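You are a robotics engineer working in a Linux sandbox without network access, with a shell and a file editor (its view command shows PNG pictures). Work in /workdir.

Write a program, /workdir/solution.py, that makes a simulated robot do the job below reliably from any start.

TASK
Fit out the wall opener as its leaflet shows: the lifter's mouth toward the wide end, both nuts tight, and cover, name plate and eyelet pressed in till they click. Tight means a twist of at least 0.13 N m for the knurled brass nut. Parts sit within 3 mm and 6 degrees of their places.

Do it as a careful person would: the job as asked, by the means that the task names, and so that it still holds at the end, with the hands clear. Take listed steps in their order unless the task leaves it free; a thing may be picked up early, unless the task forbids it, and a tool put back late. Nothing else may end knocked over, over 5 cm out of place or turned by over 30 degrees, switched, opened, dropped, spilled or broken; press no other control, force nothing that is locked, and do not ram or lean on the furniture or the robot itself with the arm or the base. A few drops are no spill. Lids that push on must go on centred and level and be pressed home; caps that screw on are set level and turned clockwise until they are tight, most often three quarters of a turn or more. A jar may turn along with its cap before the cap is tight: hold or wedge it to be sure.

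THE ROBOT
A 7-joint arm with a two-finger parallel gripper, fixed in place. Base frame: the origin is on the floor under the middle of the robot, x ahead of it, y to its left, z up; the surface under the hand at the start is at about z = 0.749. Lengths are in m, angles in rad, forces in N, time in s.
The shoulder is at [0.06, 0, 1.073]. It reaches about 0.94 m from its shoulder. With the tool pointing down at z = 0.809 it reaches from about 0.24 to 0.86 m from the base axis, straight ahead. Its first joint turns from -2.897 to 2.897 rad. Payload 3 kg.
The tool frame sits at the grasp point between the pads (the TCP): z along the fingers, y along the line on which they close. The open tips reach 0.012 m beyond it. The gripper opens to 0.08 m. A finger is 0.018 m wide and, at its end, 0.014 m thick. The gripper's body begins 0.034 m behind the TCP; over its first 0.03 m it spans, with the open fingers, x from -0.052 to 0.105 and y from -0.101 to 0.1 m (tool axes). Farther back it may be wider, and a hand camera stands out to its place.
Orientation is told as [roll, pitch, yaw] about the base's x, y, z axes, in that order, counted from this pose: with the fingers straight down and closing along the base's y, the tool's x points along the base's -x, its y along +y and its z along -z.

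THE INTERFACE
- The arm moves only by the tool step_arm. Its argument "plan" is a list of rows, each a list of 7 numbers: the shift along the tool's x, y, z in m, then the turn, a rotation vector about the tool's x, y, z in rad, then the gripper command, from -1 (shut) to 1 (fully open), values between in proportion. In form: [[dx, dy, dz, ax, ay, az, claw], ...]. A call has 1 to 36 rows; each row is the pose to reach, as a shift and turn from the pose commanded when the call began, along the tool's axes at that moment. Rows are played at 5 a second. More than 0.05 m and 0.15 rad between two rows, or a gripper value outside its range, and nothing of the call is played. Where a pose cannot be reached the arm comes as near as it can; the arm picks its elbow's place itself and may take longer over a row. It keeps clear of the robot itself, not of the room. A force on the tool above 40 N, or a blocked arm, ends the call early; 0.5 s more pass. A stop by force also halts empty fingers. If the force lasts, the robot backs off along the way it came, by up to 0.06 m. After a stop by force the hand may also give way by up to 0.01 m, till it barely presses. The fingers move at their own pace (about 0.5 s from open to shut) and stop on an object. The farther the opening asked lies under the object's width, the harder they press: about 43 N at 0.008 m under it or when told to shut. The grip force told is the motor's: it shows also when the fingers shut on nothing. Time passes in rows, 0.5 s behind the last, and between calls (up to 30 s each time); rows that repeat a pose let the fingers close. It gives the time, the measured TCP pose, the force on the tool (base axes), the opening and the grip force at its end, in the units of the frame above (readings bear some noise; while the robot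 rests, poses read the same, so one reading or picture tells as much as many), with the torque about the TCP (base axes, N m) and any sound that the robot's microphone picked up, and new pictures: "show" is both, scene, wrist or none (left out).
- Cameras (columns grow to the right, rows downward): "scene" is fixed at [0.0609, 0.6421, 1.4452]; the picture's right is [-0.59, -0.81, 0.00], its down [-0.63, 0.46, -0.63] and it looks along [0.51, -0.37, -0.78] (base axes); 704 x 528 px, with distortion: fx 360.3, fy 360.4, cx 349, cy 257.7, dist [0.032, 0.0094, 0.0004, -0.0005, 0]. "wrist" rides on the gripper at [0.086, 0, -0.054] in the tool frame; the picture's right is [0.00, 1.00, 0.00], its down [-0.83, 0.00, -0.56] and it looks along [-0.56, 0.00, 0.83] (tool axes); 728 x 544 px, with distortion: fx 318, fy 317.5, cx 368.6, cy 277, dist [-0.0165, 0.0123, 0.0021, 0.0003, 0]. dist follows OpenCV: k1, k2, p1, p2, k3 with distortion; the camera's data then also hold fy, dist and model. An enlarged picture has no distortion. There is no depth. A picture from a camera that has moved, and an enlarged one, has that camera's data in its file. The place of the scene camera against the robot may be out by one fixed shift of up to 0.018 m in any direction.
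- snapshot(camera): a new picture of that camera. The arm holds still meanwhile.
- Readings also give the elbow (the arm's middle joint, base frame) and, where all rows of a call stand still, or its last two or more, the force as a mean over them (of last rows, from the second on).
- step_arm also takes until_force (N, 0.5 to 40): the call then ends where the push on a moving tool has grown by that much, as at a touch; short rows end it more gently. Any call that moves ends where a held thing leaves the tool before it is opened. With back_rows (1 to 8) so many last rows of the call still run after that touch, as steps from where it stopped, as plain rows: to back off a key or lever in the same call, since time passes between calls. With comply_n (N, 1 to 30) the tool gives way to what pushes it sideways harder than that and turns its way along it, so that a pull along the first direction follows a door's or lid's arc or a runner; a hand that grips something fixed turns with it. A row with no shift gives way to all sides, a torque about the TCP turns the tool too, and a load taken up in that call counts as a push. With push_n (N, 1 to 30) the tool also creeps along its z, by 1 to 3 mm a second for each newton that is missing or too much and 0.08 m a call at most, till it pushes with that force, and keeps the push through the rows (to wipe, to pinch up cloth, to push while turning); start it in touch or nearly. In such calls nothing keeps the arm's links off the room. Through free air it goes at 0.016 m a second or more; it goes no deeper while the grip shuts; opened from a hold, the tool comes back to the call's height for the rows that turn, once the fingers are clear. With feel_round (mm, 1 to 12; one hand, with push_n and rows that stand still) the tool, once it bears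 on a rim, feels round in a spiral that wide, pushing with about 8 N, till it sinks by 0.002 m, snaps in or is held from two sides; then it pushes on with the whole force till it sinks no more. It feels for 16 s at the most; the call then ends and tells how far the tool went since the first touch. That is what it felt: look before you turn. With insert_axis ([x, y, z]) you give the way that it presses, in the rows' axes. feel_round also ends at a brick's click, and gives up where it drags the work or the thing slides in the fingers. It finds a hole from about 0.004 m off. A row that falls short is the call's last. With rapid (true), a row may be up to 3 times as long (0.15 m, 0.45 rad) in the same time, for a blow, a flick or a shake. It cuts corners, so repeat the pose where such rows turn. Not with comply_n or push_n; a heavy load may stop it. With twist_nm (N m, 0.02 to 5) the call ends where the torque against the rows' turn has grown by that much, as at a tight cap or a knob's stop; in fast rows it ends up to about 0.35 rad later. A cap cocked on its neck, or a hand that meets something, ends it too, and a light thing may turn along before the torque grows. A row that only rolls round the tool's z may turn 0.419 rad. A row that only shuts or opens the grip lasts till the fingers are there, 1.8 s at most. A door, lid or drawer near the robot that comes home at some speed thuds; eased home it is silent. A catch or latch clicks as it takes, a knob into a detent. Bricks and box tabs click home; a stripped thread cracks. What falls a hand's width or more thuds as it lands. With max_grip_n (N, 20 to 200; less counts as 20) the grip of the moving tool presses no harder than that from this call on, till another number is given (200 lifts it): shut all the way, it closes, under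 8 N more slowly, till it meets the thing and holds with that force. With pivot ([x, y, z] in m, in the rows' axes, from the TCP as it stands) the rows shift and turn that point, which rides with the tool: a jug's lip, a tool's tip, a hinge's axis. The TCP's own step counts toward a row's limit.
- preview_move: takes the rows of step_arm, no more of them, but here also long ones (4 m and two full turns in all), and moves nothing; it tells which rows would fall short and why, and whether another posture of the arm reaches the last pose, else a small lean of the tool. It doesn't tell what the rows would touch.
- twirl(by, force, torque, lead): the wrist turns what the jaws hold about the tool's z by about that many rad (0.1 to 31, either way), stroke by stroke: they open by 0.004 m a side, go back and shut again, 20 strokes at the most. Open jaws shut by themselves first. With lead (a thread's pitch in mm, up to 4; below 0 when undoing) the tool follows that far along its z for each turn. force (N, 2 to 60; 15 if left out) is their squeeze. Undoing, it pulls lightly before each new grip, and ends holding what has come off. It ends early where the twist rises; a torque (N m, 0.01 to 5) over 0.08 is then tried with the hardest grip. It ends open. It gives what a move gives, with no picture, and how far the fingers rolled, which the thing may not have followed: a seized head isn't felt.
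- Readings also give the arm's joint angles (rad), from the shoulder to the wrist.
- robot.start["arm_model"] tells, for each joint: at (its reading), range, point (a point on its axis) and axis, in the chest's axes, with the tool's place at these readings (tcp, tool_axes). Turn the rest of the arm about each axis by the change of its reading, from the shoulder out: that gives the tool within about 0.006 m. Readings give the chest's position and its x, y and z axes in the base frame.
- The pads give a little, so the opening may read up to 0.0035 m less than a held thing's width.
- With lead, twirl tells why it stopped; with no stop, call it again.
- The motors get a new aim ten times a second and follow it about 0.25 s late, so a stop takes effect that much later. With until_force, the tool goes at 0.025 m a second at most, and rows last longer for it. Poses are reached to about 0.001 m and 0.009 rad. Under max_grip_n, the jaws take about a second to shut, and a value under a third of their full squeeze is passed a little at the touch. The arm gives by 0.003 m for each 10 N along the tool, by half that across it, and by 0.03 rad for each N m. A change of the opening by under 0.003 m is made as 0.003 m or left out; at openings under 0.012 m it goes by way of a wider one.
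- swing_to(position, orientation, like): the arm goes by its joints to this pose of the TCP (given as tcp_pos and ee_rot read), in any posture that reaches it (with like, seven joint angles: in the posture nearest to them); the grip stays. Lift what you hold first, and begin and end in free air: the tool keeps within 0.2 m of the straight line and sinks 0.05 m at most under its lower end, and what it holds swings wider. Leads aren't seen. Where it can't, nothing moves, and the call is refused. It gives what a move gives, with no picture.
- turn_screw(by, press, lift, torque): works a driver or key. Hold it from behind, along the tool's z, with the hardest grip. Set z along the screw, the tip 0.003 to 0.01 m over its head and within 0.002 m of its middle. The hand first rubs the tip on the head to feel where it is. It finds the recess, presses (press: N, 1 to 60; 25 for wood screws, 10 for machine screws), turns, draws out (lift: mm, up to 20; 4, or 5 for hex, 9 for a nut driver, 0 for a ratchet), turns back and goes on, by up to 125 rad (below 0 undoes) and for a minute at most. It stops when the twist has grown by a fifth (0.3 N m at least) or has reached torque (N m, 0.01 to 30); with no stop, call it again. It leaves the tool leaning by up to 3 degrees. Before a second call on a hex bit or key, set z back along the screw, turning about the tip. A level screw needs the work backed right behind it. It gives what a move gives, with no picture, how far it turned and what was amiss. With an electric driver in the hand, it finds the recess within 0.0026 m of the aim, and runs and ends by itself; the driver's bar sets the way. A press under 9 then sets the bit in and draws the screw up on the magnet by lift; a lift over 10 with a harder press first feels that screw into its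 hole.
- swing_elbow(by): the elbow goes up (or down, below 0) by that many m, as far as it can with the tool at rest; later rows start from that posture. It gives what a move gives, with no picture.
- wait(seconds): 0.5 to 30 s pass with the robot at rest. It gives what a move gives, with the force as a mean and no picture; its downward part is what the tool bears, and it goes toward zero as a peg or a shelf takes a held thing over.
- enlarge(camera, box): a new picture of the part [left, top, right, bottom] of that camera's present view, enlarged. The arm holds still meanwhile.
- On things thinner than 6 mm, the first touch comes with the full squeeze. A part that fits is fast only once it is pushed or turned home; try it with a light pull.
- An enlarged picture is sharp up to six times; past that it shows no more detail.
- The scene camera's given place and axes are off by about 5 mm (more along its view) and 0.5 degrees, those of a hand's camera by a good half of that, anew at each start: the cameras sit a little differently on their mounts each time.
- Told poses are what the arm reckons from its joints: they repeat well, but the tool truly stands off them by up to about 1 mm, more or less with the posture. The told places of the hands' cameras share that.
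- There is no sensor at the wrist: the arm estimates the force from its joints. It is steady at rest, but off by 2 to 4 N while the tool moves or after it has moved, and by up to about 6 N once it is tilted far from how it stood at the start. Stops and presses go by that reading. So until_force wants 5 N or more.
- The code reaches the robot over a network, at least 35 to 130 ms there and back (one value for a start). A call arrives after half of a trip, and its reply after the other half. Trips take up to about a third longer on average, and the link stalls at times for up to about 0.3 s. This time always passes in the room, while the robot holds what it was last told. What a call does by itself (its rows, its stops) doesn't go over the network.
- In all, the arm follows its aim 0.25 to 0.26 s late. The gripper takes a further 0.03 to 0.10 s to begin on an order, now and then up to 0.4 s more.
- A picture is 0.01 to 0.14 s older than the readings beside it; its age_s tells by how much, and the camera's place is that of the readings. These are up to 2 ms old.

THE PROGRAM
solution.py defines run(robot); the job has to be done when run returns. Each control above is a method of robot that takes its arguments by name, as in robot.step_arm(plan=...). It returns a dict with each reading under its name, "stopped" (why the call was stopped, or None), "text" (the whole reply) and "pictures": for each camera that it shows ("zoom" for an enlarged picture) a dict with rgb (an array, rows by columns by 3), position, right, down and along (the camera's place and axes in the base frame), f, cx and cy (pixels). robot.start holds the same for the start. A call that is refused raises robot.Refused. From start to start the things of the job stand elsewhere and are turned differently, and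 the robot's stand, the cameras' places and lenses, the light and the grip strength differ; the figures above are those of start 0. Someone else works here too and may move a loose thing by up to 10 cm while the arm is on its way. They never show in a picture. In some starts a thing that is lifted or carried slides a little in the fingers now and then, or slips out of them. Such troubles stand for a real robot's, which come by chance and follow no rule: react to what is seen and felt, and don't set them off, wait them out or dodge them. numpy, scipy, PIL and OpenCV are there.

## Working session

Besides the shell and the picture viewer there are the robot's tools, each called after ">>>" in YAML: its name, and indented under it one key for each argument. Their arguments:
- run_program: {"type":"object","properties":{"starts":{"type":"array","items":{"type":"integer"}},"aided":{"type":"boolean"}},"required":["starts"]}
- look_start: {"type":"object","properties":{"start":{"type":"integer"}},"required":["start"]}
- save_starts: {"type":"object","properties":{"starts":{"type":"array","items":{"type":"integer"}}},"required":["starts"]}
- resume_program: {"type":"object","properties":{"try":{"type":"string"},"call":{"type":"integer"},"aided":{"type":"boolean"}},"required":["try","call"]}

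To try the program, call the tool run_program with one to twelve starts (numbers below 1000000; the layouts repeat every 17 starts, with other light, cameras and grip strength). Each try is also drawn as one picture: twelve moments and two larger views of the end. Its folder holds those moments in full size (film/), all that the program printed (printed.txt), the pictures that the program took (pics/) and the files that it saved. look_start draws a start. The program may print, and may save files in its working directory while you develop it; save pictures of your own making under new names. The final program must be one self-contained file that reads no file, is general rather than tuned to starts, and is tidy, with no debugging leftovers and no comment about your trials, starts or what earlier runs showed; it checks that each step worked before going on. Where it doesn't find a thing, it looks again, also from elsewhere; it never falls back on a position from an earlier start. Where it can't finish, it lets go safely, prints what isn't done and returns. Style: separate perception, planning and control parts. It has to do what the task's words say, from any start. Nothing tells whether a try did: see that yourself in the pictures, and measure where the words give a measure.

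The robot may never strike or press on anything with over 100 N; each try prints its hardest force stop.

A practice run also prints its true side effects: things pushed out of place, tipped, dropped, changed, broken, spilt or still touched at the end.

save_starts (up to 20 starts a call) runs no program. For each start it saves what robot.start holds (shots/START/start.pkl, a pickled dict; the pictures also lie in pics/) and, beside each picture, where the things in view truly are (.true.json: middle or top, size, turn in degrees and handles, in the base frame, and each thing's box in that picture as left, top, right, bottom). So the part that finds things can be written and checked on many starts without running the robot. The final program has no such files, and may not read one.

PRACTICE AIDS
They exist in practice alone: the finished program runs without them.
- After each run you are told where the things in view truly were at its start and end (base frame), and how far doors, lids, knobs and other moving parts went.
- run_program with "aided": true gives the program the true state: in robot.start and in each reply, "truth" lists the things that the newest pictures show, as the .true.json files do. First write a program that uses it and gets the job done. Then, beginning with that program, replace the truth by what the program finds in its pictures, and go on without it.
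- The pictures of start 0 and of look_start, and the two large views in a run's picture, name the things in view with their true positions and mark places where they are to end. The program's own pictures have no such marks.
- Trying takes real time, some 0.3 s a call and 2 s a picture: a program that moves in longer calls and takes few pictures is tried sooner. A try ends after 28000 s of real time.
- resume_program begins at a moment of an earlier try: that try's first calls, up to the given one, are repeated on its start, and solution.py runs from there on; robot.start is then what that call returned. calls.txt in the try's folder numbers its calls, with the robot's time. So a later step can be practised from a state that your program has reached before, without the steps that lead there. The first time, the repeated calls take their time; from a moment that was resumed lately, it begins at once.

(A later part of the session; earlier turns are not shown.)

>>> run_program:
  starts: [3,13,35,38,42,43,44,45,48,49,50,12]
  aided: true

```text
start 3: the program ran to its end; ended at 916 s after 379 calls; force stops 0; side effects: none; picture: runs/022_start3/film.png
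truly, at the start (base frame, m): pot magnet middle [0.507, 0.27, 0.745], turned -89.0 degrees; hooded iron lifter middle [0.458, 0.665, 0.752], turned -120.0 degrees; walnut magnet cover middle [0.49, 0.458, 0.748], turned 90.0 degrees; green name plate middle [0.456, 0.351, 0.747], turned -168.0 degrees; brass hanging eyelet middle [0.475, 0.578, 0.748], turned 48.0 degrees; knurled brass nut middle [0.426, 0.573, 0.748], turned -95.0 degrees; knurled brass nut middle [0.395, 0.322, 0.748], turned -36.0 degrees
truly, at the end (base frame, m): hooded iron lifter middle [0.629, 0.496, 0.781], turned -91.0 degrees; walnut magnet cover middle [0.629, 0.408, 0.772], turned 78.0 degrees; green name plate middle [0.629, 0.352, 0.771], turned -90.0 degrees; brass hanging eyelet middle [0.629, 0.577, 0.769], turned 28.0 degrees; knurled brass nut middle [0.629, 0.532, 0.783], turned -112.0 degrees; knurled brass nut middle [0.629, 0.46, 0.783], turned -21.0 degrees; opener plaque middle [0.629, 0.46, 0.766], turned -90.0 degrees; caddy end panel middle [0.485, 0.205, 0.808], turned 0.0 degrees; caddy cross divider middle [0.665, 0.205, 0.779], turned 0.0 degrees; caddy end panel middle [0.643, 0.16, 0.808], turned 0.0 degrees; leaflet middle [0.923, 0.468, 0.873], turned -89.0 degrees; caddy cross divider middle [0.463, 0.16, 0.779], turned 0.0 degrees; pine slat middle [0.55, 0.116, 0.758], turned -90.0 degrees
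truly, parts that move: brown carton right bottom flap turns from 90 (shut) to 0 (open) degrees: -0 at the start, -0 to -0 on the way, -0 at the end; brown carton right wall turns from 90 (shut) to 0 (open) degrees: 2 at the start, 2 to 2 on the way, 2 at the end; brown carton back bottom flap turns from 90 (shut) to 0 (open) degrees: 0 at the start, 0 to 0 on the way, 0 at the end
The wall opener is fitted out.

start 13: the program ran to its end; ended at 134 s after 88 calls; force stops 0; side effects: none; picture: runs/022_start13/film.png
truly, at the start (base frame, m): pot magnet middle [0.412, 0.443, 0.745], turned 53.0 degrees; hooded iron lifter middle [0.513, 0.713, 0.752], turned -2.0 degrees; walnut magnet cover middle [0.365, 0.359, 0.748], turned -34.0 degrees; green name plate middle [0.389, 0.517, 0.747], turned 32.0 degrees; brass hanging eyelet middle [0.457, 0.586, 0.748], turned 90.0 degrees; knurled brass nut middle [0.374, 0.581, 0.748], turned 118.0 degrees; knurled brass nut middle [0.328, 0.519, 0.748], turned -2.0 degrees; caddy end panel middle [0.435, 0.255, 0.808], turned 0.0 degrees; caddy cross divider middle [0.413, 0.21, 0.779], turned 0.0 degrees; opener plaque middle [0.58, 0.51, 0.766], turned -90.0 degrees
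truly, at the end (base frame, m): pot magnet middle [0.579, 0.459, 0.759], turned 41.0 degrees; hooded iron lifter middle [0.513, 0.713, 0.752], turned -2.0 degrees; walnut magnet cover middle [0.43, 0.432, 0.748], turned -39.0 degrees; green name plate middle [0.389, 0.517, 0.747], turned 32.0 degrees; brass hanging eyelet middle [0.457, 0.586, 0.748], turned 90.0 degrees; knurled brass nut middle [0.374, 0.581, 0.748], turned 118.0 degrees; knurled brass nut middle [0.328, 0.519, 0.748], turned -2.0 degrees; opener plaque middle [0.58, 0.51, 0.766], turned -90.0 degrees; caddy end panel middle [0.435, 0.255, 0.808], turned 0.0 degrees; caddy cross divider middle [0.615, 0.255, 0.779], turned 0.0 degrees; caddy end panel middle [0.593, 0.21, 0.808], turned 0.0 degrees; leaflet middle [0.851, 0.509, 0.873], turned -90.0 degrees; caddy cross divider middle [0.413, 0.21, 0.779], turned 0.0 degrees; pine slat middle [0.5, 0.166, 0.758], turned -90.0 degrees
Setback: the cover is no longer where it was.
Setback: no view of that place can be reached.
Setback: no view of that place can be reached.
Setback: no view of that place can be reached.
Setback: no view of that place can be reached.
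Setback: no view of that place can be reached.
Setback: no view of that place can be reached.
Not done: cover, name plate, eyelet, lifter, first nut, second nut.

start 35: the program ran to its end; ended at 143 s after 79 calls; force stops 0; side effects: none; picture: runs/022_start35/film.png
truly, at the start (base frame, m): pot magnet middle [0.563, 0.623, 0.745], turned -34.0 degrees; hooded iron lifter middle [0.363, 0.464, 0.752], turned 94.0 degrees; walnut magnet cover middle [0.303, 0.205, 0.748], turned -74.0 degrees; green name plate middle [0.313, 0.357, 0.747], turned -136.0 degrees; brass hanging eyelet middle [0.375, 0.341, 0.748], turned -110.0 degrees; knurled brass nut middle [0.288, 0.267, 0.748], turned 139.0 degrees; knurled brass nut middle [0.383, 0.215, 0.748], turned 27.0 degrees; caddy end panel middle [0.385, 0.155, 0.808], turned 0.0 degrees
truly, at the end (base frame, m): pot magnet middle [0.563, 0.623, 0.745], turned -34.0 degrees; hooded iron lifter middle [0.363, 0.464, 0.752], turned 94.0 degrees; walnut magnet cover middle [0.303, 0.205, 0.748], turned -74.0 degrees; green name plate middle [0.313, 0.357, 0.747], turned -136.0 degrees; brass hanging eyelet middle [0.375, 0.341, 0.748], turned -110.0 degrees; knurled brass nut middle [0.288, 0.267, 0.748], turned 139.0 degrees; knurled brass nut middle [0.383, 0.215, 0.748], turned 27.0 degrees; opener plaque middle [0.53, 0.41, 0.766], turned -90.0 degrees; caddy end panel middle [0.385, 0.155, 0.808], turned 0.0 degrees; caddy cross divider middle [0.565, 0.155, 0.779], turned 0.0 degrees; caddy end panel middle [0.543, 0.11, 0.808], turned 0.0 degrees; leaflet middle [0.801, 0.411, 0.873], turned -91.0 degrees; caddy cross divider middle [0.363, 0.11, 0.779], turned 0.0 degrees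; pine slat middle [0.45, 0.066, 0.758], turned -90.0 degrees
Setback: the magnet cannot be reached.
Setback: the magnet cannot be reached.
Setback: the magnet cannot be reached.
Setback: the magnet cannot be reached.
Setback: the magnet cannot be reached.
Setback: the magnet cannot be reached.
Setback: the magnet cannot be reached.
Not done: magnet, cover, name plate, eyelet, lifter, first nut, second nut.

start 38: the program did not end by itself; ended at 20 s after 19 calls; force stops 0; side effects: none; picture: runs/022_start38/film.png
truly, at the start (base frame, m): pot magnet middle [0.553, 0.342, 0.745], turned 153.0 degrees; hooded iron lifter middle [0.366, 0.555, 0.752], turned -90.0 degrees; walnut magnet cover middle [0.546, 0.42, 0.748], turned -163.0 degrees; green name plate middle [0.44, 0.4, 0.747], turned -135.0 degrees; brass hanging eyelet middle [0.441, 0.67, 0.748], turned -147.0 degrees; knurled brass nut middle [0.46, 0.483, 0.748], turned 150.0 degrees; knurled brass nut middle [0.629, 0.349, 0.748], turned 80.0 degrees; caddy cross divider middle [0.709, 0.228, 0.779], turned 45.0 degrees; caddy end panel middle [0.693, 0.276, 0.808], turned 45.0 degrees
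truly, at the end (base frame, m): pot magnet middle [0.553, 0.342, 0.745], turned 153.0 degrees; hooded iron lifter middle [0.366, 0.555, 0.752], turned -90.0 degrees; walnut magnet cover middle [0.546, 0.42, 0.748], turned -163.0 degrees; green name plate middle [0.44, 0.4, 0.747], turned -135.0 degrees; brass hanging eyelet middle [0.441, 0.67, 0.748], turned -147.0 degrees; knurled brass nut middle [0.46, 0.483, 0.748], turned 150.0 degrees; knurled brass nut middle [0.629, 0.349, 0.748], turned 80.0 degrees; blue fixings pack middle [0.251, 0.647, 0.755], turned -50.0 degrees; cherry pocket opener middle [0.29, 0.75, 0.749], turned -42.0 degrees; shipping label middle [0.364, 0.845, 0.815], turned -45.0 degrees; opener plaque middle [0.615, 0.559, 0.766], turned -45.0 degrees; round balm tin middle [0.191, 0.707, 0.754], turned -45.0 degrees; label feeder middle [0.383, 0.863, 0.777], turned -45.0 degrees
truly, parts that move: brown carton right bottom flap turns from 90 (shut) to 0 (open) degrees: -0 at the start, -0 to -0 on the way, -0 at the end

start 42: the program ran to its end; ended at 1007 s after 406 calls; force stops 0; side effects: none; picture: runs/022_start42/film.png
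truly, at the start (base frame, m): pot magnet middle [0.459, 0.448, 0.745], turned -115.0 degrees; hooded iron lifter middle [0.465, 0.545, 0.752], turned -92.0 degrees; walnut magnet cover middle [0.408, 0.389, 0.748], turned -162.0 degrees; green name plate middle [0.496, 0.381, 0.747], turned -145.0 degrees; brass hanging eyelet middle [0.433, 0.681, 0.748], turned 23.0 degrees; knurled brass nut middle [0.478, 0.725, 0.748], turned -24.0 degrees; knurled brass nut middle [0.387, 0.462, 0.748], turned 47.0 degrees; caddy end panel middle [0.485, 0.305, 0.808], turned 0.0 degrees; caddy cross divider middle [0.463, 0.26, 0.779], turned 0.0 degrees; pine slat middle [0.55, 0.216, 0.758], turned -90.0 degrees; pine slat middle [0.55, 0.178, 0.758], turned -90.0 degrees; caddy end panel middle [0.643, 0.26, 0.808], turned 0.0 degrees; pine slat middle [0.55, 0.141, 0.758], turned -90.0 degrees; walnut slat middle [0.55, 0.103, 0.758], turned -90.0 degrees; walnut slat middle [0.55, 0.066, 0.758], turned -90.0 degrees; pine slat middle [0.55, 0.028, 0.758], turned -90.0 degrees
truly, at the end (base frame, m): hooded iron lifter middle [0.63, 0.596, 0.781], turned -91.0 degrees; walnut magnet cover middle [0.63, 0.508, 0.772], turned -168.0 degrees; green name plate middle [0.629, 0.452, 0.771], turned -90.0 degrees; brass hanging eyelet middle [0.63, 0.677, 0.769], turned 80.0 degrees; knurled brass nut middle [0.63, 0.56, 0.783], turned 9.0 degrees; knurled brass nut middle [0.63, 0.632, 0.783], turned 144.0 degrees; opener plaque middle [0.63, 0.56, 0.766], turned -90.0 degrees; caddy end panel middle [0.485, 0.305, 0.808], turned 0.0 degrees; caddy cross divider middle [0.665, 0.305, 0.779], turned 0.0 degrees; leaflet middle [0.881, 0.562, 0.873], turned -92.0 degrees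; caddy end panel middle [0.643, 0.26, 0.808], turned 0.0 degrees; caddy cross divider middle [0.463, 0.26, 0.779], turned 0.0 degrees; pine slat middle [0.55, 0.216, 0.758], turned -90.0 degrees
truly, parts that move: brown carton right bottom flap turns from 90 (shut) to 0 (open) degrees: -0 at the start, -0 to -0 on the way, -0 at the end; brown carton right wall turns from 90 (shut) to 0 (open) degrees: 2 at the start, 2 to 2 on the way, 2 at the end; brown carton back bottom flap turns from 90 (shut) to 0 (open) degrees: 0 at the start, 0 to 0 on the way, 0 at the end
The wall opener is fitted out.

start 43: the program ran to its end; ended at 279 s after 179 calls; force stops 0; side effects: none; picture: runs/022_start43/film.png
truly, at the start (base frame, m): pot magnet middle [0.351, 0.639, 0.745], turned -161.0 degrees; hooded iron lifter middle [0.346, 0.515, 0.752], turned -36.0 degrees; walnut magnet cover middle [0.381, 0.31, 0.748], turned -95.0 degrees; green name plate middle [0.313, 0.349, 0.747], turned -47.0 degrees; brass hanging eyelet middle [0.277, 0.599, 0.748], turned -155.0 degrees; knurled brass nut middle [0.377, 0.399, 0.748], turned 104.0 degrees; knurled brass nut middle [0.324, 0.257, 0.748], turned -147.0 degrees; caddy end panel middle [0.385, 0.205, 0.808], turned 0.0 degrees; caddy cross divider middle [0.363, 0.16, 0.779], turned 0.0 degrees; opener plaque middle [0.53, 0.46, 0.766], turned -90.0 degrees; caddy end panel middle [0.543, 0.16, 0.808], turned 0.0 degrees; caddy cross divider middle [0.565, 0.205, 0.779], turned 0.0 degrees; pine slat middle [0.45, 0.116, 0.758], turned -90.0 degrees; pine slat middle [0.45, 0.078, 0.758], turned -90.0 degrees; pine slat middle [0.45, 0.041, 0.758], turned -90.0 degrees; walnut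 slat middle [0.45, 0.003, 0.758], turned -90.0 degrees
truly, at the end (base frame, m): pot magnet middle [0.53, 0.408, 0.759], turned 175.0 degrees; hooded iron lifter middle [0.346, 0.515, 0.752], turned -36.0 degrees; walnut magnet cover middle [0.381, 0.31, 0.748], turned -95.0 degrees; green name plate middle [0.313, 0.349, 0.747], turned -47.0 degrees; brass hanging eyelet middle [0.277, 0.599, 0.748], turned -155.0 degrees; knurled brass nut middle [0.377, 0.399, 0.748], turned 104.0 degrees; knurled brass nut middle [0.324, 0.257, 0.748], turned -147.0 degrees; opener plaque middle [0.53, 0.46, 0.766], turned -90.0 degrees; caddy end panel middle [0.385, 0.205, 0.808], turned 0.0 degrees; leaflet middle [0.782, 0.465, 0.873], turned -87.0 degrees; caddy cross divider middle [0.565, 0.205, 0.779], turned 0.0 degrees; caddy end panel middle [0.543, 0.16, 0.808], turned 0.0 degrees; caddy cross divider middle [0.363, 0.16, 0.779], turned 0.0 degrees; pine slat middle [0.45, 0.116, 0.758], turned -90.0 degrees
truly, parts that move: brown carton right bottom flap turns from 90 (shut) to 0 (open) degrees: -0 at the start, -0 to -0 on the way, -0 at the end; brown carton right wall turns from 90 (shut) to 0 (open) degrees: 2 at the start, 2 to 2 on the way, 2 at the end; brown carton back bottom flap turns from 90 (shut) to 0 (open) degrees: 0 at the start, 0 to 0 on the way, 0 at the end
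Setback: the magnet is not in its seat.
Setback: the fingers did not close on the magnet.
Setback: the fingers did not close on the magnet.
Setback: the fingers did not close on the magnet.
Setback: the fingers did not close on the magnet.
Setback: the fingers did not close on the magnet.
Setback: the fingers did not close on the magnet.
Not done: magnet, cover, name plate, eyelet, lifter, first nut, second nut.

start 44: the program did not end by itself; ended at 20 s after 21 calls; force stops 0; side effects: none; picture: runs/022_start44/film.png
truly, at the start (base frame, m): pot magnet middle [0.348, 0.312, 0.745], turned 39.0 degrees; hooded iron lifter middle [0.439, 0.695, 0.752], turned -135.0 degrees; walnut magnet cover middle [0.415, 0.384, 0.748], turned 62.0 degrees; green name plate middle [0.392, 0.581, 0.747], turned -111.0 degrees; brass hanging eyelet middle [0.386, 0.478, 0.748], turned 18.0 degrees; knurled brass nut middle [0.448, 0.517, 0.748], turned 109.0 degrees; knurled brass nut middle [0.454, 0.313, 0.748], turned 131.0 degrees; caddy end panel middle [0.435, 0.255, 0.808], turned 0.0 degrees; caddy cross divider middle [0.413, 0.21, 0.779], turned 0.0 degrees; caddy end panel middle [0.593, 0.21, 0.808], turned 0.0 degrees; pine slat middle [0.5, 0.166, 0.758], turned -90.0 degrees; pine slat middle [0.5, 0.128, 0.758], turned -90.0 degrees; caddy cross divider middle [0.615, 0.255, 0.779], turned 0.0 degrees; pine slat middle [0.5, 0.091, 0.758], turned -90.0 degrees; walnut slat middle [0.5, 0.053, 0.758], turned -90.0 degrees; walnut slat middle [0.5, 0.016, 0.758], turned -90.0 degrees
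truly, at the end (base frame, m): pot magnet middle [0.348, 0.312, 0.745], turned 39.0 degrees; hooded iron lifter middle [0.439, 0.695, 0.752], turned -135.0 degrees; walnut magnet cover middle [0.415, 0.384, 0.748], turned 62.0 degrees; green name plate middle [0.392, 0.581, 0.747], turned -111.0 degrees; brass hanging eyelet middle [0.386, 0.478, 0.748], turned 18.0 degrees; knurled brass nut middle [0.448, 0.517, 0.748], turned 109.0 degrees; knurled brass nut middle [0.454, 0.313, 0.748], turned 131.0 degrees; opener plaque middle [0.58, 0.51, 0.766], turned -90.0 degrees; blue fixings pack middle [0.385, 0.83, 0.755], turned -95.0 degrees; shipping label middle [0.605, 0.89, 0.815], turned -90.0 degrees; cherry pocket opener middle [0.485, 0.875, 0.749], turned -87.0 degrees; label feeder middle [0.631, 0.89, 0.777], turned -90.0 degrees; round balm tin middle [0.385, 0.915, 0.754], turned -90.0 degrees; caddy end panel middle [0.435, 0.255, 0.808], turned 0.0 degrees; leaflet middle [0.851, 0.511, 0.873], turned -88.0 degrees

start 45: the program ran to its end; ended at 901 s after 382 calls; force stops 0; side effects: none; picture: runs/022_start45/film.png
truly, at the start (base frame, m): pot magnet middle [0.491, 0.28, 0.745], turned 3.0 degrees; hooded iron lifter middle [0.436, 0.626, 0.752], turned -175.0 degrees; walnut magnet cover middle [0.398, 0.357, 0.748], turned 51.0 degrees; green name plate middle [0.458, 0.441, 0.747], turned 135.0 degrees; brass hanging eyelet middle [0.573, 0.658, 0.748], turned -22.0 degrees; knurled brass nut middle [0.46, 0.354, 0.748], turned -169.0 degrees; knurled brass nut middle [0.475, 0.569, 0.748], turned 157.0 degrees; caddy end panel middle [0.485, 0.205, 0.808], turned 0.0 degrees; caddy cross divider middle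 [0.463, 0.16, 0.779], turned 0.0 degrees; opener plaque middle [0.63, 0.46, 0.766], turned -90.0 degrees; caddy end panel middle [0.643, 0.16, 0.808], turned 0.0 degrees; caddy cross divider middle [0.665, 0.205, 0.779], turned 0.0 degrees; pine slat middle [0.55, 0.115, 0.758], turned -90.0 degrees
truly, at the end (base frame, m): hooded iron lifter middle [0.63, 0.496, 0.781], turned -90.0 degrees; walnut magnet cover middle [0.629, 0.407, 0.772], turned 39.0 degrees; green name plate middle [0.629, 0.351, 0.771], turned -90.0 degrees; brass hanging eyelet middle [0.63, 0.576, 0.769], turned -46.0 degrees; knurled brass nut middle [0.63, 0.459, 0.783], turned 170.0 degrees; knurled brass nut middle [0.63, 0.531, 0.783], turned 153.0 degrees; opener plaque middle [0.63, 0.459, 0.766], turned -90.0 degrees; caddy end panel middle [0.485, 0.205, 0.808], turned 0.0 degrees; caddy cross divider middle [0.665, 0.205, 0.779], turned 0.0 degrees; caddy end panel middle [0.643, 0.16, 0.808], turned 0.0 degrees; leaflet middle [0.899, 0.46, 0.873], turned -90.0 degrees; caddy cross divider middle [0.463, 0.16, 0.779], turned 0.0 degrees; pine slat middle [0.55, 0.115, 0.758], turned -90.0 degrees
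truly, parts that move: brown carton right wall turns from 90 (shut) to 0 (open) degrees: 2 at the start, 2 to 2 on the way, 2 at the end; brown carton right top flap turns from 90 (shut) to 0 (open) degrees: -0 at the start, -0 to -0 on the way, -0 at the end; brown carton right bottom flap turns from 90 (shut) to 0 (open) degrees: -0 at the start, -0 to -0 on the way, -0 at the end; brown carton back bottom flap turns from 90 (shut) to 0 (open) degrees: 0 at the start, 0 to 0 on the way, 0 at the end
The wall opener is fitted out.

start 48: the program ran to its end; ended at 284 s after 181 calls; force stops 0; side effects: none; picture: runs/022_start48/film.png
truly, at the start (base frame, m): pot magnet middle [0.342, 0.405, 0.745], turned -112.0 degrees; hooded iron lifter middle [0.303, 0.56, 0.752], turned 71.0 degrees; walnut magnet cover middle [0.435, 0.254, 0.748], turned -135.0 degrees; green name plate middle [0.393, 0.469, 0.747], turned -128.0 degrees; brass hanging eyelet middle [0.303, 0.274, 0.748], turned -158.0 degrees; knurled brass nut middle [0.379, 0.573, 0.748], turned -80.0 degrees; knurled brass nut middle [0.327, 0.334, 0.748], turned 45.0 degrees; caddy end panel middle [0.385, 0.205, 0.808], turned 0.0 degrees; caddy cross divider middle [0.363, 0.16, 0.779], turned 0.0 degrees; caddy end panel middle [0.543, 0.16, 0.808], turned 0.0 degrees; pine slat middle [0.45, 0.116, 0.758], turned -90.0 degrees; pine slat middle [0.45, 0.078, 0.758], turned -90.0 degrees; pine slat middle [0.45, 0.041, 0.758], turned -90.0 degrees; walnut slat middle [0.45, 0.003, 0.758], turned -90.0 degrees; caddy cross divider middle [0.565, 0.205, 0.779], turned 0.0 degrees; walnut slat middle [0.45, -0.034, 0.758], turned -90.0 degrees
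truly, at the end (base frame, m): pot magnet middle [0.53, 0.408, 0.759], turned -124.0 degrees; hooded iron lifter middle [0.303, 0.56, 0.752], turned 71.0 degrees; walnut magnet cover middle [0.435, 0.254, 0.748], turned -135.0 degrees; green name plate middle [0.393, 0.469, 0.747], turned -128.0 degrees; brass hanging eyelet middle [0.303, 0.274, 0.748], turned -158.0 degrees; knurled brass nut middle [0.379, 0.573, 0.748], turned -80.0 degrees; knurled brass nut middle [0.327, 0.334, 0.748], turned 45.0 degrees; opener plaque middle [0.53, 0.46, 0.766], turned -90.0 degrees; caddy end panel middle [0.385, 0.205, 0.808], turned 0.0 degrees; caddy cross divider middle [0.565, 0.205, 0.779], turned 0.0 degrees; leaflet middle [0.795, 0.471, 0.873], turned -90.0 degrees; caddy end panel middle [0.543, 0.16, 0.808], turned 0.0 degrees; caddy cross divider middle [0.363, 0.16, 0.779], turned 0.0 degrees; pine slat middle [0.45, 0.116, 0.758], turned -90.0 degrees
Setback: the magnet is not in its seat.
Setback: the fingers did not close on the magnet.
Setback: the fingers did not close on the magnet.
Setback: the fingers did not close on the magnet.
Setback: the fingers did not close on the magnet.
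Setback: the fingers did not close on the magnet.
Setback: the fingers did not close on the magnet.
Not done: magnet, cover, name plate, eyelet, lifter, first nut, second nut.

start 49: the program ran to its end; ended at 1039 s after 409 calls; force stops 0; side effects: none; picture: runs/022_start49/film.png
truly, at the start (base frame, m): pot magnet middle [0.196, 0.675, 0.745], turned 7.0 degrees; hooded iron lifter middle [0.209, 0.452, 0.752], turned 137.0 degrees; walnut magnet cover middle [0.546, 0.495, 0.748], turned -96.0 degrees; green name plate middle [0.397, 0.465, 0.747], turned -12.0 degrees; brass hanging eyelet middle [0.296, 0.533, 0.748], turned 48.0 degrees; knurled brass nut middle [0.449, 0.493, 0.748], turned -21.0 degrees; knurled brass nut middle [0.343, 0.459, 0.748], turned -55.0 degrees; blue fixings pack middle [0.07, 0.485, 0.755], turned -5.0 degrees; cherry pocket opener middle [0.025, 0.585, 0.749], turned 3.0 degrees; round balm tin middle [-0.015, 0.485, 0.754], turned 0.0 degrees; shipping label middle [0.01, 0.705, 0.815], turned 0.0 degrees; label feeder middle [0.01, 0.731, 0.777], turned 0.0 degrees; opener plaque middle [0.39, 0.68, 0.766], turned 0.0 degrees
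truly, at the end (base frame, m): hooded iron lifter middle [0.353, 0.68, 0.781], turned 0.0 degrees; walnut magnet cover middle [0.442, 0.679, 0.772], turned -84.0 degrees; green name plate middle [0.498, 0.679, 0.771], turned 0.0 degrees; brass hanging eyelet middle [0.273, 0.679, 0.769], turned 66.0 degrees; knurled brass nut middle [0.318, 0.679, 0.783], turned 46.0 degrees; knurled brass nut middle [0.39, 0.679, 0.783], turned -178.0 degrees; opener plaque middle [0.39, 0.679, 0.766], turned 0.0 degrees; caddy end panel middle [0.645, 0.535, 0.808], turned 90.0 degrees; leaflet middle [0.387, 0.966, 0.873], turned 4.0 degrees; caddy cross divider middle [0.645, 0.715, 0.779], turned 90.0 degrees; caddy end panel middle [0.69, 0.693, 0.808], turned 90.0 degrees; caddy cross divider middle [0.69, 0.513, 0.779], turned 90.0 degrees; shipping label middle [0.01, 0.705, 0.815], turned 0.0 degrees
truly, parts that move: brown carton right wall turns from 90 (shut) to 0 (open) degrees: 2 at the start, 2 to 2 on the way, 2 at the end; brown carton right bottom flap turns from 90 (shut) to 0 (open) degrees: -0 at the start, -0 to -0 on the way, -0 at the end; brown carton right top flap turns from 90 (shut) to 0 (open) degrees: -0 at the start, -0 to -0 on the way, -0 at the end; brown carton back bottom flap turns from 90 (shut) to 0 (open) degrees: 0 at the start, 0 to 0 on the way, 0 at the end
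Setback: the name plate is no longer where it was.
The wall opener is fitted out.

start 50: the program ran to its end; ended at 961 s after 406 calls; force stops 0; side effects: none; picture: runs/022_start50/film.png
truly, at the start (base frame, m): pot magnet middle [0.453, 0.586, 0.745], turned 89.0 degrees; hooded iron lifter middle [0.372, 0.642, 0.752], turned 127.0 degrees; walnut magnet cover middle [0.347, 0.391, 0.748], turned 22.0 degrees; green name plate middle [0.401, 0.522, 0.747], turned 143.0 degrees; brass hanging eyelet middle [0.452, 0.693, 0.748], turned 76.0 degrees; knurled brass nut middle [0.52, 0.701, 0.748], turned 50.0 degrees; knurled brass nut middle [0.433, 0.359, 0.748], turned -25.0 degrees; caddy end panel middle [0.435, 0.255, 0.808], turned 0.0 degrees
truly, at the end (base frame, m): hooded iron lifter middle [0.58, 0.545, 0.781], turned -91.0 degrees; walnut magnet cover middle [0.579, 0.457, 0.772], turned 10.0 degrees; green name plate middle [0.579, 0.401, 0.771], turned -90.0 degrees; brass hanging eyelet middle [0.581, 0.626, 0.769], turned 100.0 degrees; knurled brass nut middle [0.58, 0.581, 0.783], turned 37.0 degrees; knurled brass nut middle [0.58, 0.509, 0.783], turned 172.0 degrees; opener plaque middle [0.58, 0.509, 0.766], turned -90.0 degrees; caddy end panel middle [0.435, 0.255, 0.808], turned 0.0 degrees; caddy cross divider middle [0.615, 0.255, 0.779], turned 0.0 degrees; leaflet middle [0.834, 0.514, 0.873], turned -94.0 degrees; caddy end panel middle [0.593, 0.21, 0.808], turned 0.0 degrees; caddy cross divider middle [0.413, 0.21, 0.779], turned 0.0 degrees; pine slat middle [0.5, 0.165, 0.758], turned -90.0 degrees
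truly, parts that move: brown carton back bottom flap turns from 90 (shut) to 0 (open) degrees: 0 at the start, 0 to 0 on the way, 0 at the end; brown carton right bottom flap turns from 90 (shut) to 0 (open) degrees: -0 at the start, -0 to -0 on the way, -0 at the end; brown carton right wall turns from 90 (shut) to 0 (open) degrees: 2 at the start, 2 to 2 on the way, 2 at the end; brown carton right top flap turns from 90 (shut) to 0 (open) degrees: -0 at the start, -0 to -0 on the way, -0 at the end
Setback: the name plate is no longer where it was.
The wall opener is fitted out.

start 12: the program ran to its end; ended at 958 s after 488 calls; force stops 0; side effects: none; picture: runs/022_start12/film.png
truly, at the start (base frame, m): pot magnet middle [0.531, 0.406, 0.745], turned 61.0 degrees; hooded iron lifter middle [0.326, 0.463, 0.752], turned 89.0 degrees; walnut magnet cover middle [0.55, 0.48, 0.748], turned -23.0 degrees; green name plate middle [0.248, 0.454, 0.747], turned 69.0 degrees; brass hanging eyelet middle [0.24, 0.565, 0.748], turned 107.0 degrees; knurled brass nut middle [0.478, 0.506, 0.748], turned 69.0 degrees; knurled brass nut middle [0.472, 0.46, 0.748], turned -39.0 degrees
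truly, at the end (base frame, m): hooded iron lifter middle [0.405, 0.631, 0.781], turned -1.0 degrees; walnut magnet cover middle [0.492, 0.629, 0.772], turned -11.0 degrees; green name plate middle [0.548, 0.629, 0.771], turned 0.0 degrees; brass hanging eyelet middle [0.323, 0.631, 0.769], turned 103.0 degrees; knurled brass nut middle [0.44, 0.63, 0.783], turned 20.0 degrees; knurled brass nut middle [0.381, 0.619, 0.787], turned 128.0 degrees; opener plaque middle [0.44, 0.63, 0.766], turned 0.0 degrees; leaflet middle [0.44, 0.899, 0.873], turned 0.0 degrees; caddy end panel middle [0.695, 0.485, 0.808], turned 90.0 degrees; caddy cross divider middle [0.695, 0.665, 0.779], turned 90.0 degrees; caddy end panel middle [0.74, 0.643, 0.808], turned 90.0 degrees; shipping label middle [0.06, 0.655, 0.815], turned 0.0 degrees; caddy cross divider middle [0.74, 0.463, 0.779], turned 90.0 degrees
truly, parts that move: brown carton right wall turns from 90 (shut) to 0 (open) degrees: 2 at the start, 2 to 2 on the way, 2 at the end; brown carton right bottom flap turns from 90 (shut) to 0 (open) degrees: -0 at the start, -0 to -0 on the way, -0 at the end; brown carton back bottom flap turns from 90 (shut) to 0 (open) degrees: 0 at the start, 0 to 0 on the way, 0 at the end; brown carton right top flap turns from 90 (shut) to 0 (open) degrees: -0 at the start, -0 to -0 on the way, -0 at the end
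Setback: the eyelet slipped out of the fingers.
Setback: the eyelet cannot be reached.
Setback: the eyelet cannot be reached.
Setback: the eyelet cannot be reached.
Setback: the eyelet cannot be reached.
Setback: the lifter slipped out of the fingers.
Setback: the nut slipped out of the fingers.
Setback: the second nut is not in its seat.
Setback: no nut is in sight.
Setback: no nut is in sight.
Setback: no nut is in sight.
Setback: no nut is in sight.
Setback: no nut is in sight.
Setback: no nut is in sight.
Not done: second nut.
```

```bash
cd /workdir && for r in 38 44; do echo == $r; tail -n 8 runs/022_start$r/printed.txt | cut -c1-200; tail -n 4 runs/022_start$r/log.txt | cut -c1-250; done; echo == 13; grep -v '^   #' runs/022_start13/log.txt | cut -c1-420 | sed -n '12,32p'; echo == 35;  grep -v '^   #' runs/022_start35/log.txt | cut -c1-420 | sed -n '1,12p'; for r in 43 48; do echo == $r; grep '^seated\|^depth' runs/022_start$r/log.txt; done
```

```text
== 38
plaque [0.6132 0.5594 0.7683] -44.86 0.73
seen [('cover', [0.544, 0.421, 0.739], 0.86), ('lifter', [0.364, 0.555, 0.739], 0.86), ('eyelet', [0.438, 0.67, 0.739], 0.77), ('nut', [0.458, 0.484, 0.739], 0.7), ('name plate', [0.439, 0.4, 0.739], 0.64), ('magnet', [0.552, 0.343, 0.739], 0.64), ('
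seen [('cover', [0.544, 0.421, 0.739], 0.93), ('lifter', [0.363, 0.555, 0.739], 0.86), ('nut', [0.458, 0.484, 0.739], 0.81), ('eyelet', [0.438, 0.671, 0.739], 0.8), ('nut', [0.628, 0.35, 0.739], 0.7), ('magnet', [0.553, 0.342, 0.739], 0.66)]
seen [('cover', [0.545, 0.422, 0.739], 0.95), ('nut', [0.629, 0.351, 0.739], 0.85), ('lifter', [0.365, 0.555, 0.739], 0.8), ('eyelet', [0.439, 0.671, 0.739], 0.78), ('nut', [0.459, 0.484, 0.739], 0.69), ('magnet', [0.552, 0.343, 0.739], 0.53), ('cove
== 44
plaque [0.5788 0.5099 0.7722] -90.05 0.75
seen [('cover', [0.415, 0.385, 0.743], 0.93), ('nut', [0.448, 0.516, 0.743], 0.79), ('eyelet', [0.386, 0.478, 0.743], 0.76), ('lifter', [0.439, 0.693, 0.743], 0.76), ('nut', [0.454, 0.314, 0.743], 0.74), ('name plate', [0.393, 0.58, 0.743], 0.61), ('
seen [('cover', [0.414, 0.385, 0.743], 0.93), ('lifter', [0.439, 0.696, 0.743], 0.88), ('eyelet', [0.386, 0.479, 0.743], 0.83), ('name plate', [0.392, 0.582, 0.743], 0.77), ('nut', [0.454, 0.315, 0.743], 0.77), ('nut', [0.448, 0.518, 0.743], 0.74), (
seen [('cover', [0.414, 0.384, 0.743], 0.9), ('eyelet', [0.386, 0.479, 0.743], 0.79), ('lifter', [0.439, 0.694, 0.743], 0.73), ('nut', [0.448, 0.517, 0.743], 0.7), ('name plate', [0.393, 0.581, 0.743], 0.7), ('cover', [0.492, 0.833, 0.743], 0.37)]
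== 13
held firm [ 0.6  0.3  0.  -0.  -0.   0. ] 0.74
held slid [-0.7  0.2  1.2 -0.  -8.9  0. ] 0.88
follow [-0.33 -0.17  1.18  0.    0.   -2.03] 0.57
depth -3.7 0
follow [0.26 0.06 0.4  0.   0.   6.13] 0.78
seated [ 0.2 -0.3  0.9 10.1 19.1 -0. ] 0.66 0.89 1.0
seen [('eyelet', [0.456, 0.586, 0.741], 0.74), ('nut', [0.328, 0.518, 0.741], 0.71), ('cover', [0.365, 0.359, 0.741], 0.68), ('name plate', [0.389, 0.518, 0.741], 0.64)]
confirm [('cover', [0.3654, 0.3588, 0.7408], np.float64(-0.0), 0.97, 1.0)]
PLAN cover True Grip(width=0.039799999999999995, tips=0.0075, yaw=0.0, x=0.0, y=0.0, cost=0.0, play=0.011, leans=(-0.2792526803190927, 0.7853981633974483)) 0.0 lean 0
confirm [('cover', [0.3662, 0.3692, 0.7408], np.float64(-0.0), 0.0, 0.06)]
PRINT Setback: the cover is no longer where it was.
follow [0.02 0.1  0.16 0.   0.   0.11] 0.73
seated [ 0.1 -0.5  4.  14.1 -0.3 -0. ] 0.21 0.13 0.5
PRINT Setback: no view of that place can be reached.
follow [0.15 0.37 0.03 0.   0.   0.6 ] 0.75
seated [ 0.  -0.3  5.1 11.9 -3.5  0. ] 0.22 0.19 0.41
PRINT Setback: no view of that place can be reached.
follow [-0.11 -0.33 -0.03  0.    0.    0.19] 0.77
seated [ 0.  -0.2  4.2  2.9 -1.5  0. ] 0.23 0.13 0.49
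PRINT Setback: no view of that place can be reached.
follow [-0.01 -0.12  0.06  0.    0.   -0.41] 0.76
== 35
mount [1.5 2.6 0.7] 0.99
plaque [0.5297 0.41   0.7692] -89.69 0.85
seen [('cover', [0.305, 0.204, 0.74], 0.82), ('eyelet', [0.376, 0.34, 0.74], 0.75), ('nut', [0.384, 0.214, 0.74], 0.74), ('lifter', [0.364, 0.463, 0.74], 0.73), ('name plate', [0.313, 0.356, 0.74], 0.67), ('nut', [0.289, 0.266, 0.74], 0.61), ('magnet', [0.561, 0.622, 0.74], 0.56)]
seen [('lifter', [0.363, 0.464, 0.74], 0.84), ('cover', [0.303, 0.205, 0.74], 0.8), ('nut', [0.288, 0.267, 0.74], 0.72), ('eyelet', [0.375, 0.341, 0.74], 0.69), ('nut', [0.384, 0.215, 0.74], 0.62), ('name plate', [0.311, 0.356, 0.74], 0.47), ('nut', [0.507, 0.298, 0.769], 0.42)]
seen [('lifter', [0.363, 0.463, 0.74], 0.8), ('eyelet', [0.376, 0.341, 0.74], 0.74), ('name plate', [0.313, 0.356, 0.74], 0.71), ('magnet', [0.56, 0.623, 0.74], 0.6), ('lifter', [0.227, 0.408, 0.74], 0.38)]
seen [('lifter', [0.363, 0.463, 0.74], 0.8), ('magnet', [0.561, 0.623, 0.74], 0.79), ('nut', [0.53, 0.372, 0.769], 0.4)]
confirm [('magnet', [0.5614, 0.6215, 0.7404], np.float64(-0.0), 0.83, 1.0)]
PRINT Setback: the magnet cannot be reached.
follow [-0.73 -0.62  0.05  0.    0.   -0.02] 0.84
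seated [ 0.2 -0.1  2.2  5.9 40.3  0. ] 0.46 0.44 0.1
seen [('lifter', [0.363, 0.463, 0.74], 0.79), ('magnet', [0.562, 0.623, 0.74], 0.78)]
confirm [('magnet', [0.5619, 0.622, 0.7404], np.float64(-0.0), 0.77, 1.0)]
== 43
depth -5.8 0
seated [ 0.1 -0.  -0.1  1.8 -3.4  0. ] 0.77 0.0 0.0
seated [ 0.1 -0.  -0.2 -5.5 -0.8  0. ] 0.87 0.0 0.0
seated [ 0.1 -0.  -0.2 -4.9 -1.5 -0. ] 0.86 0.0 0.0
seated [ 0.1 -0.  -0.1 -4.3 -1.1 -0. ] 0.87 0.0 0.0
seated [ 0.1 -0.1 -0.2 11.5  4.6 -0. ] 0.86 1.0 0.0
seated [ 0.1 -0.1 -0.3  5.2 -0.5 -0. ] 0.87 1.0 0.0
seated [ 0.1 -0.1 -0.2 11.2  4.7 -0. ] 0.87 1.0 0.0
== 48
depth -6.3 0
seated [-0.   0.1 -0.2 -0.9 -2.   0. ] 0.67 0.0 0.0
seated [-0.   0.1 -0.2  0.5  5.1 -0. ] 0.72 0.0 0.0
seated [ 0.   0.1 -0.2  1.   9.5 -0. ] 0.75 0.0 0.0
seated [ 0.   0.1 -0.1  1.6  5.3 -0. ] 0.76 0.0 0.0
seated [-0.   0.2 -0.1 -1.  -1.5  0. ] 0.73 0.9 0.0
seated [ 0.   0.1 -0.1  0.7 10.7 -0. ] 0.74 0.0 1.0
seated [-0.   0.1 -0.1 -0.1 -0.9 -0. ] 0.75 0.75 0.0
```

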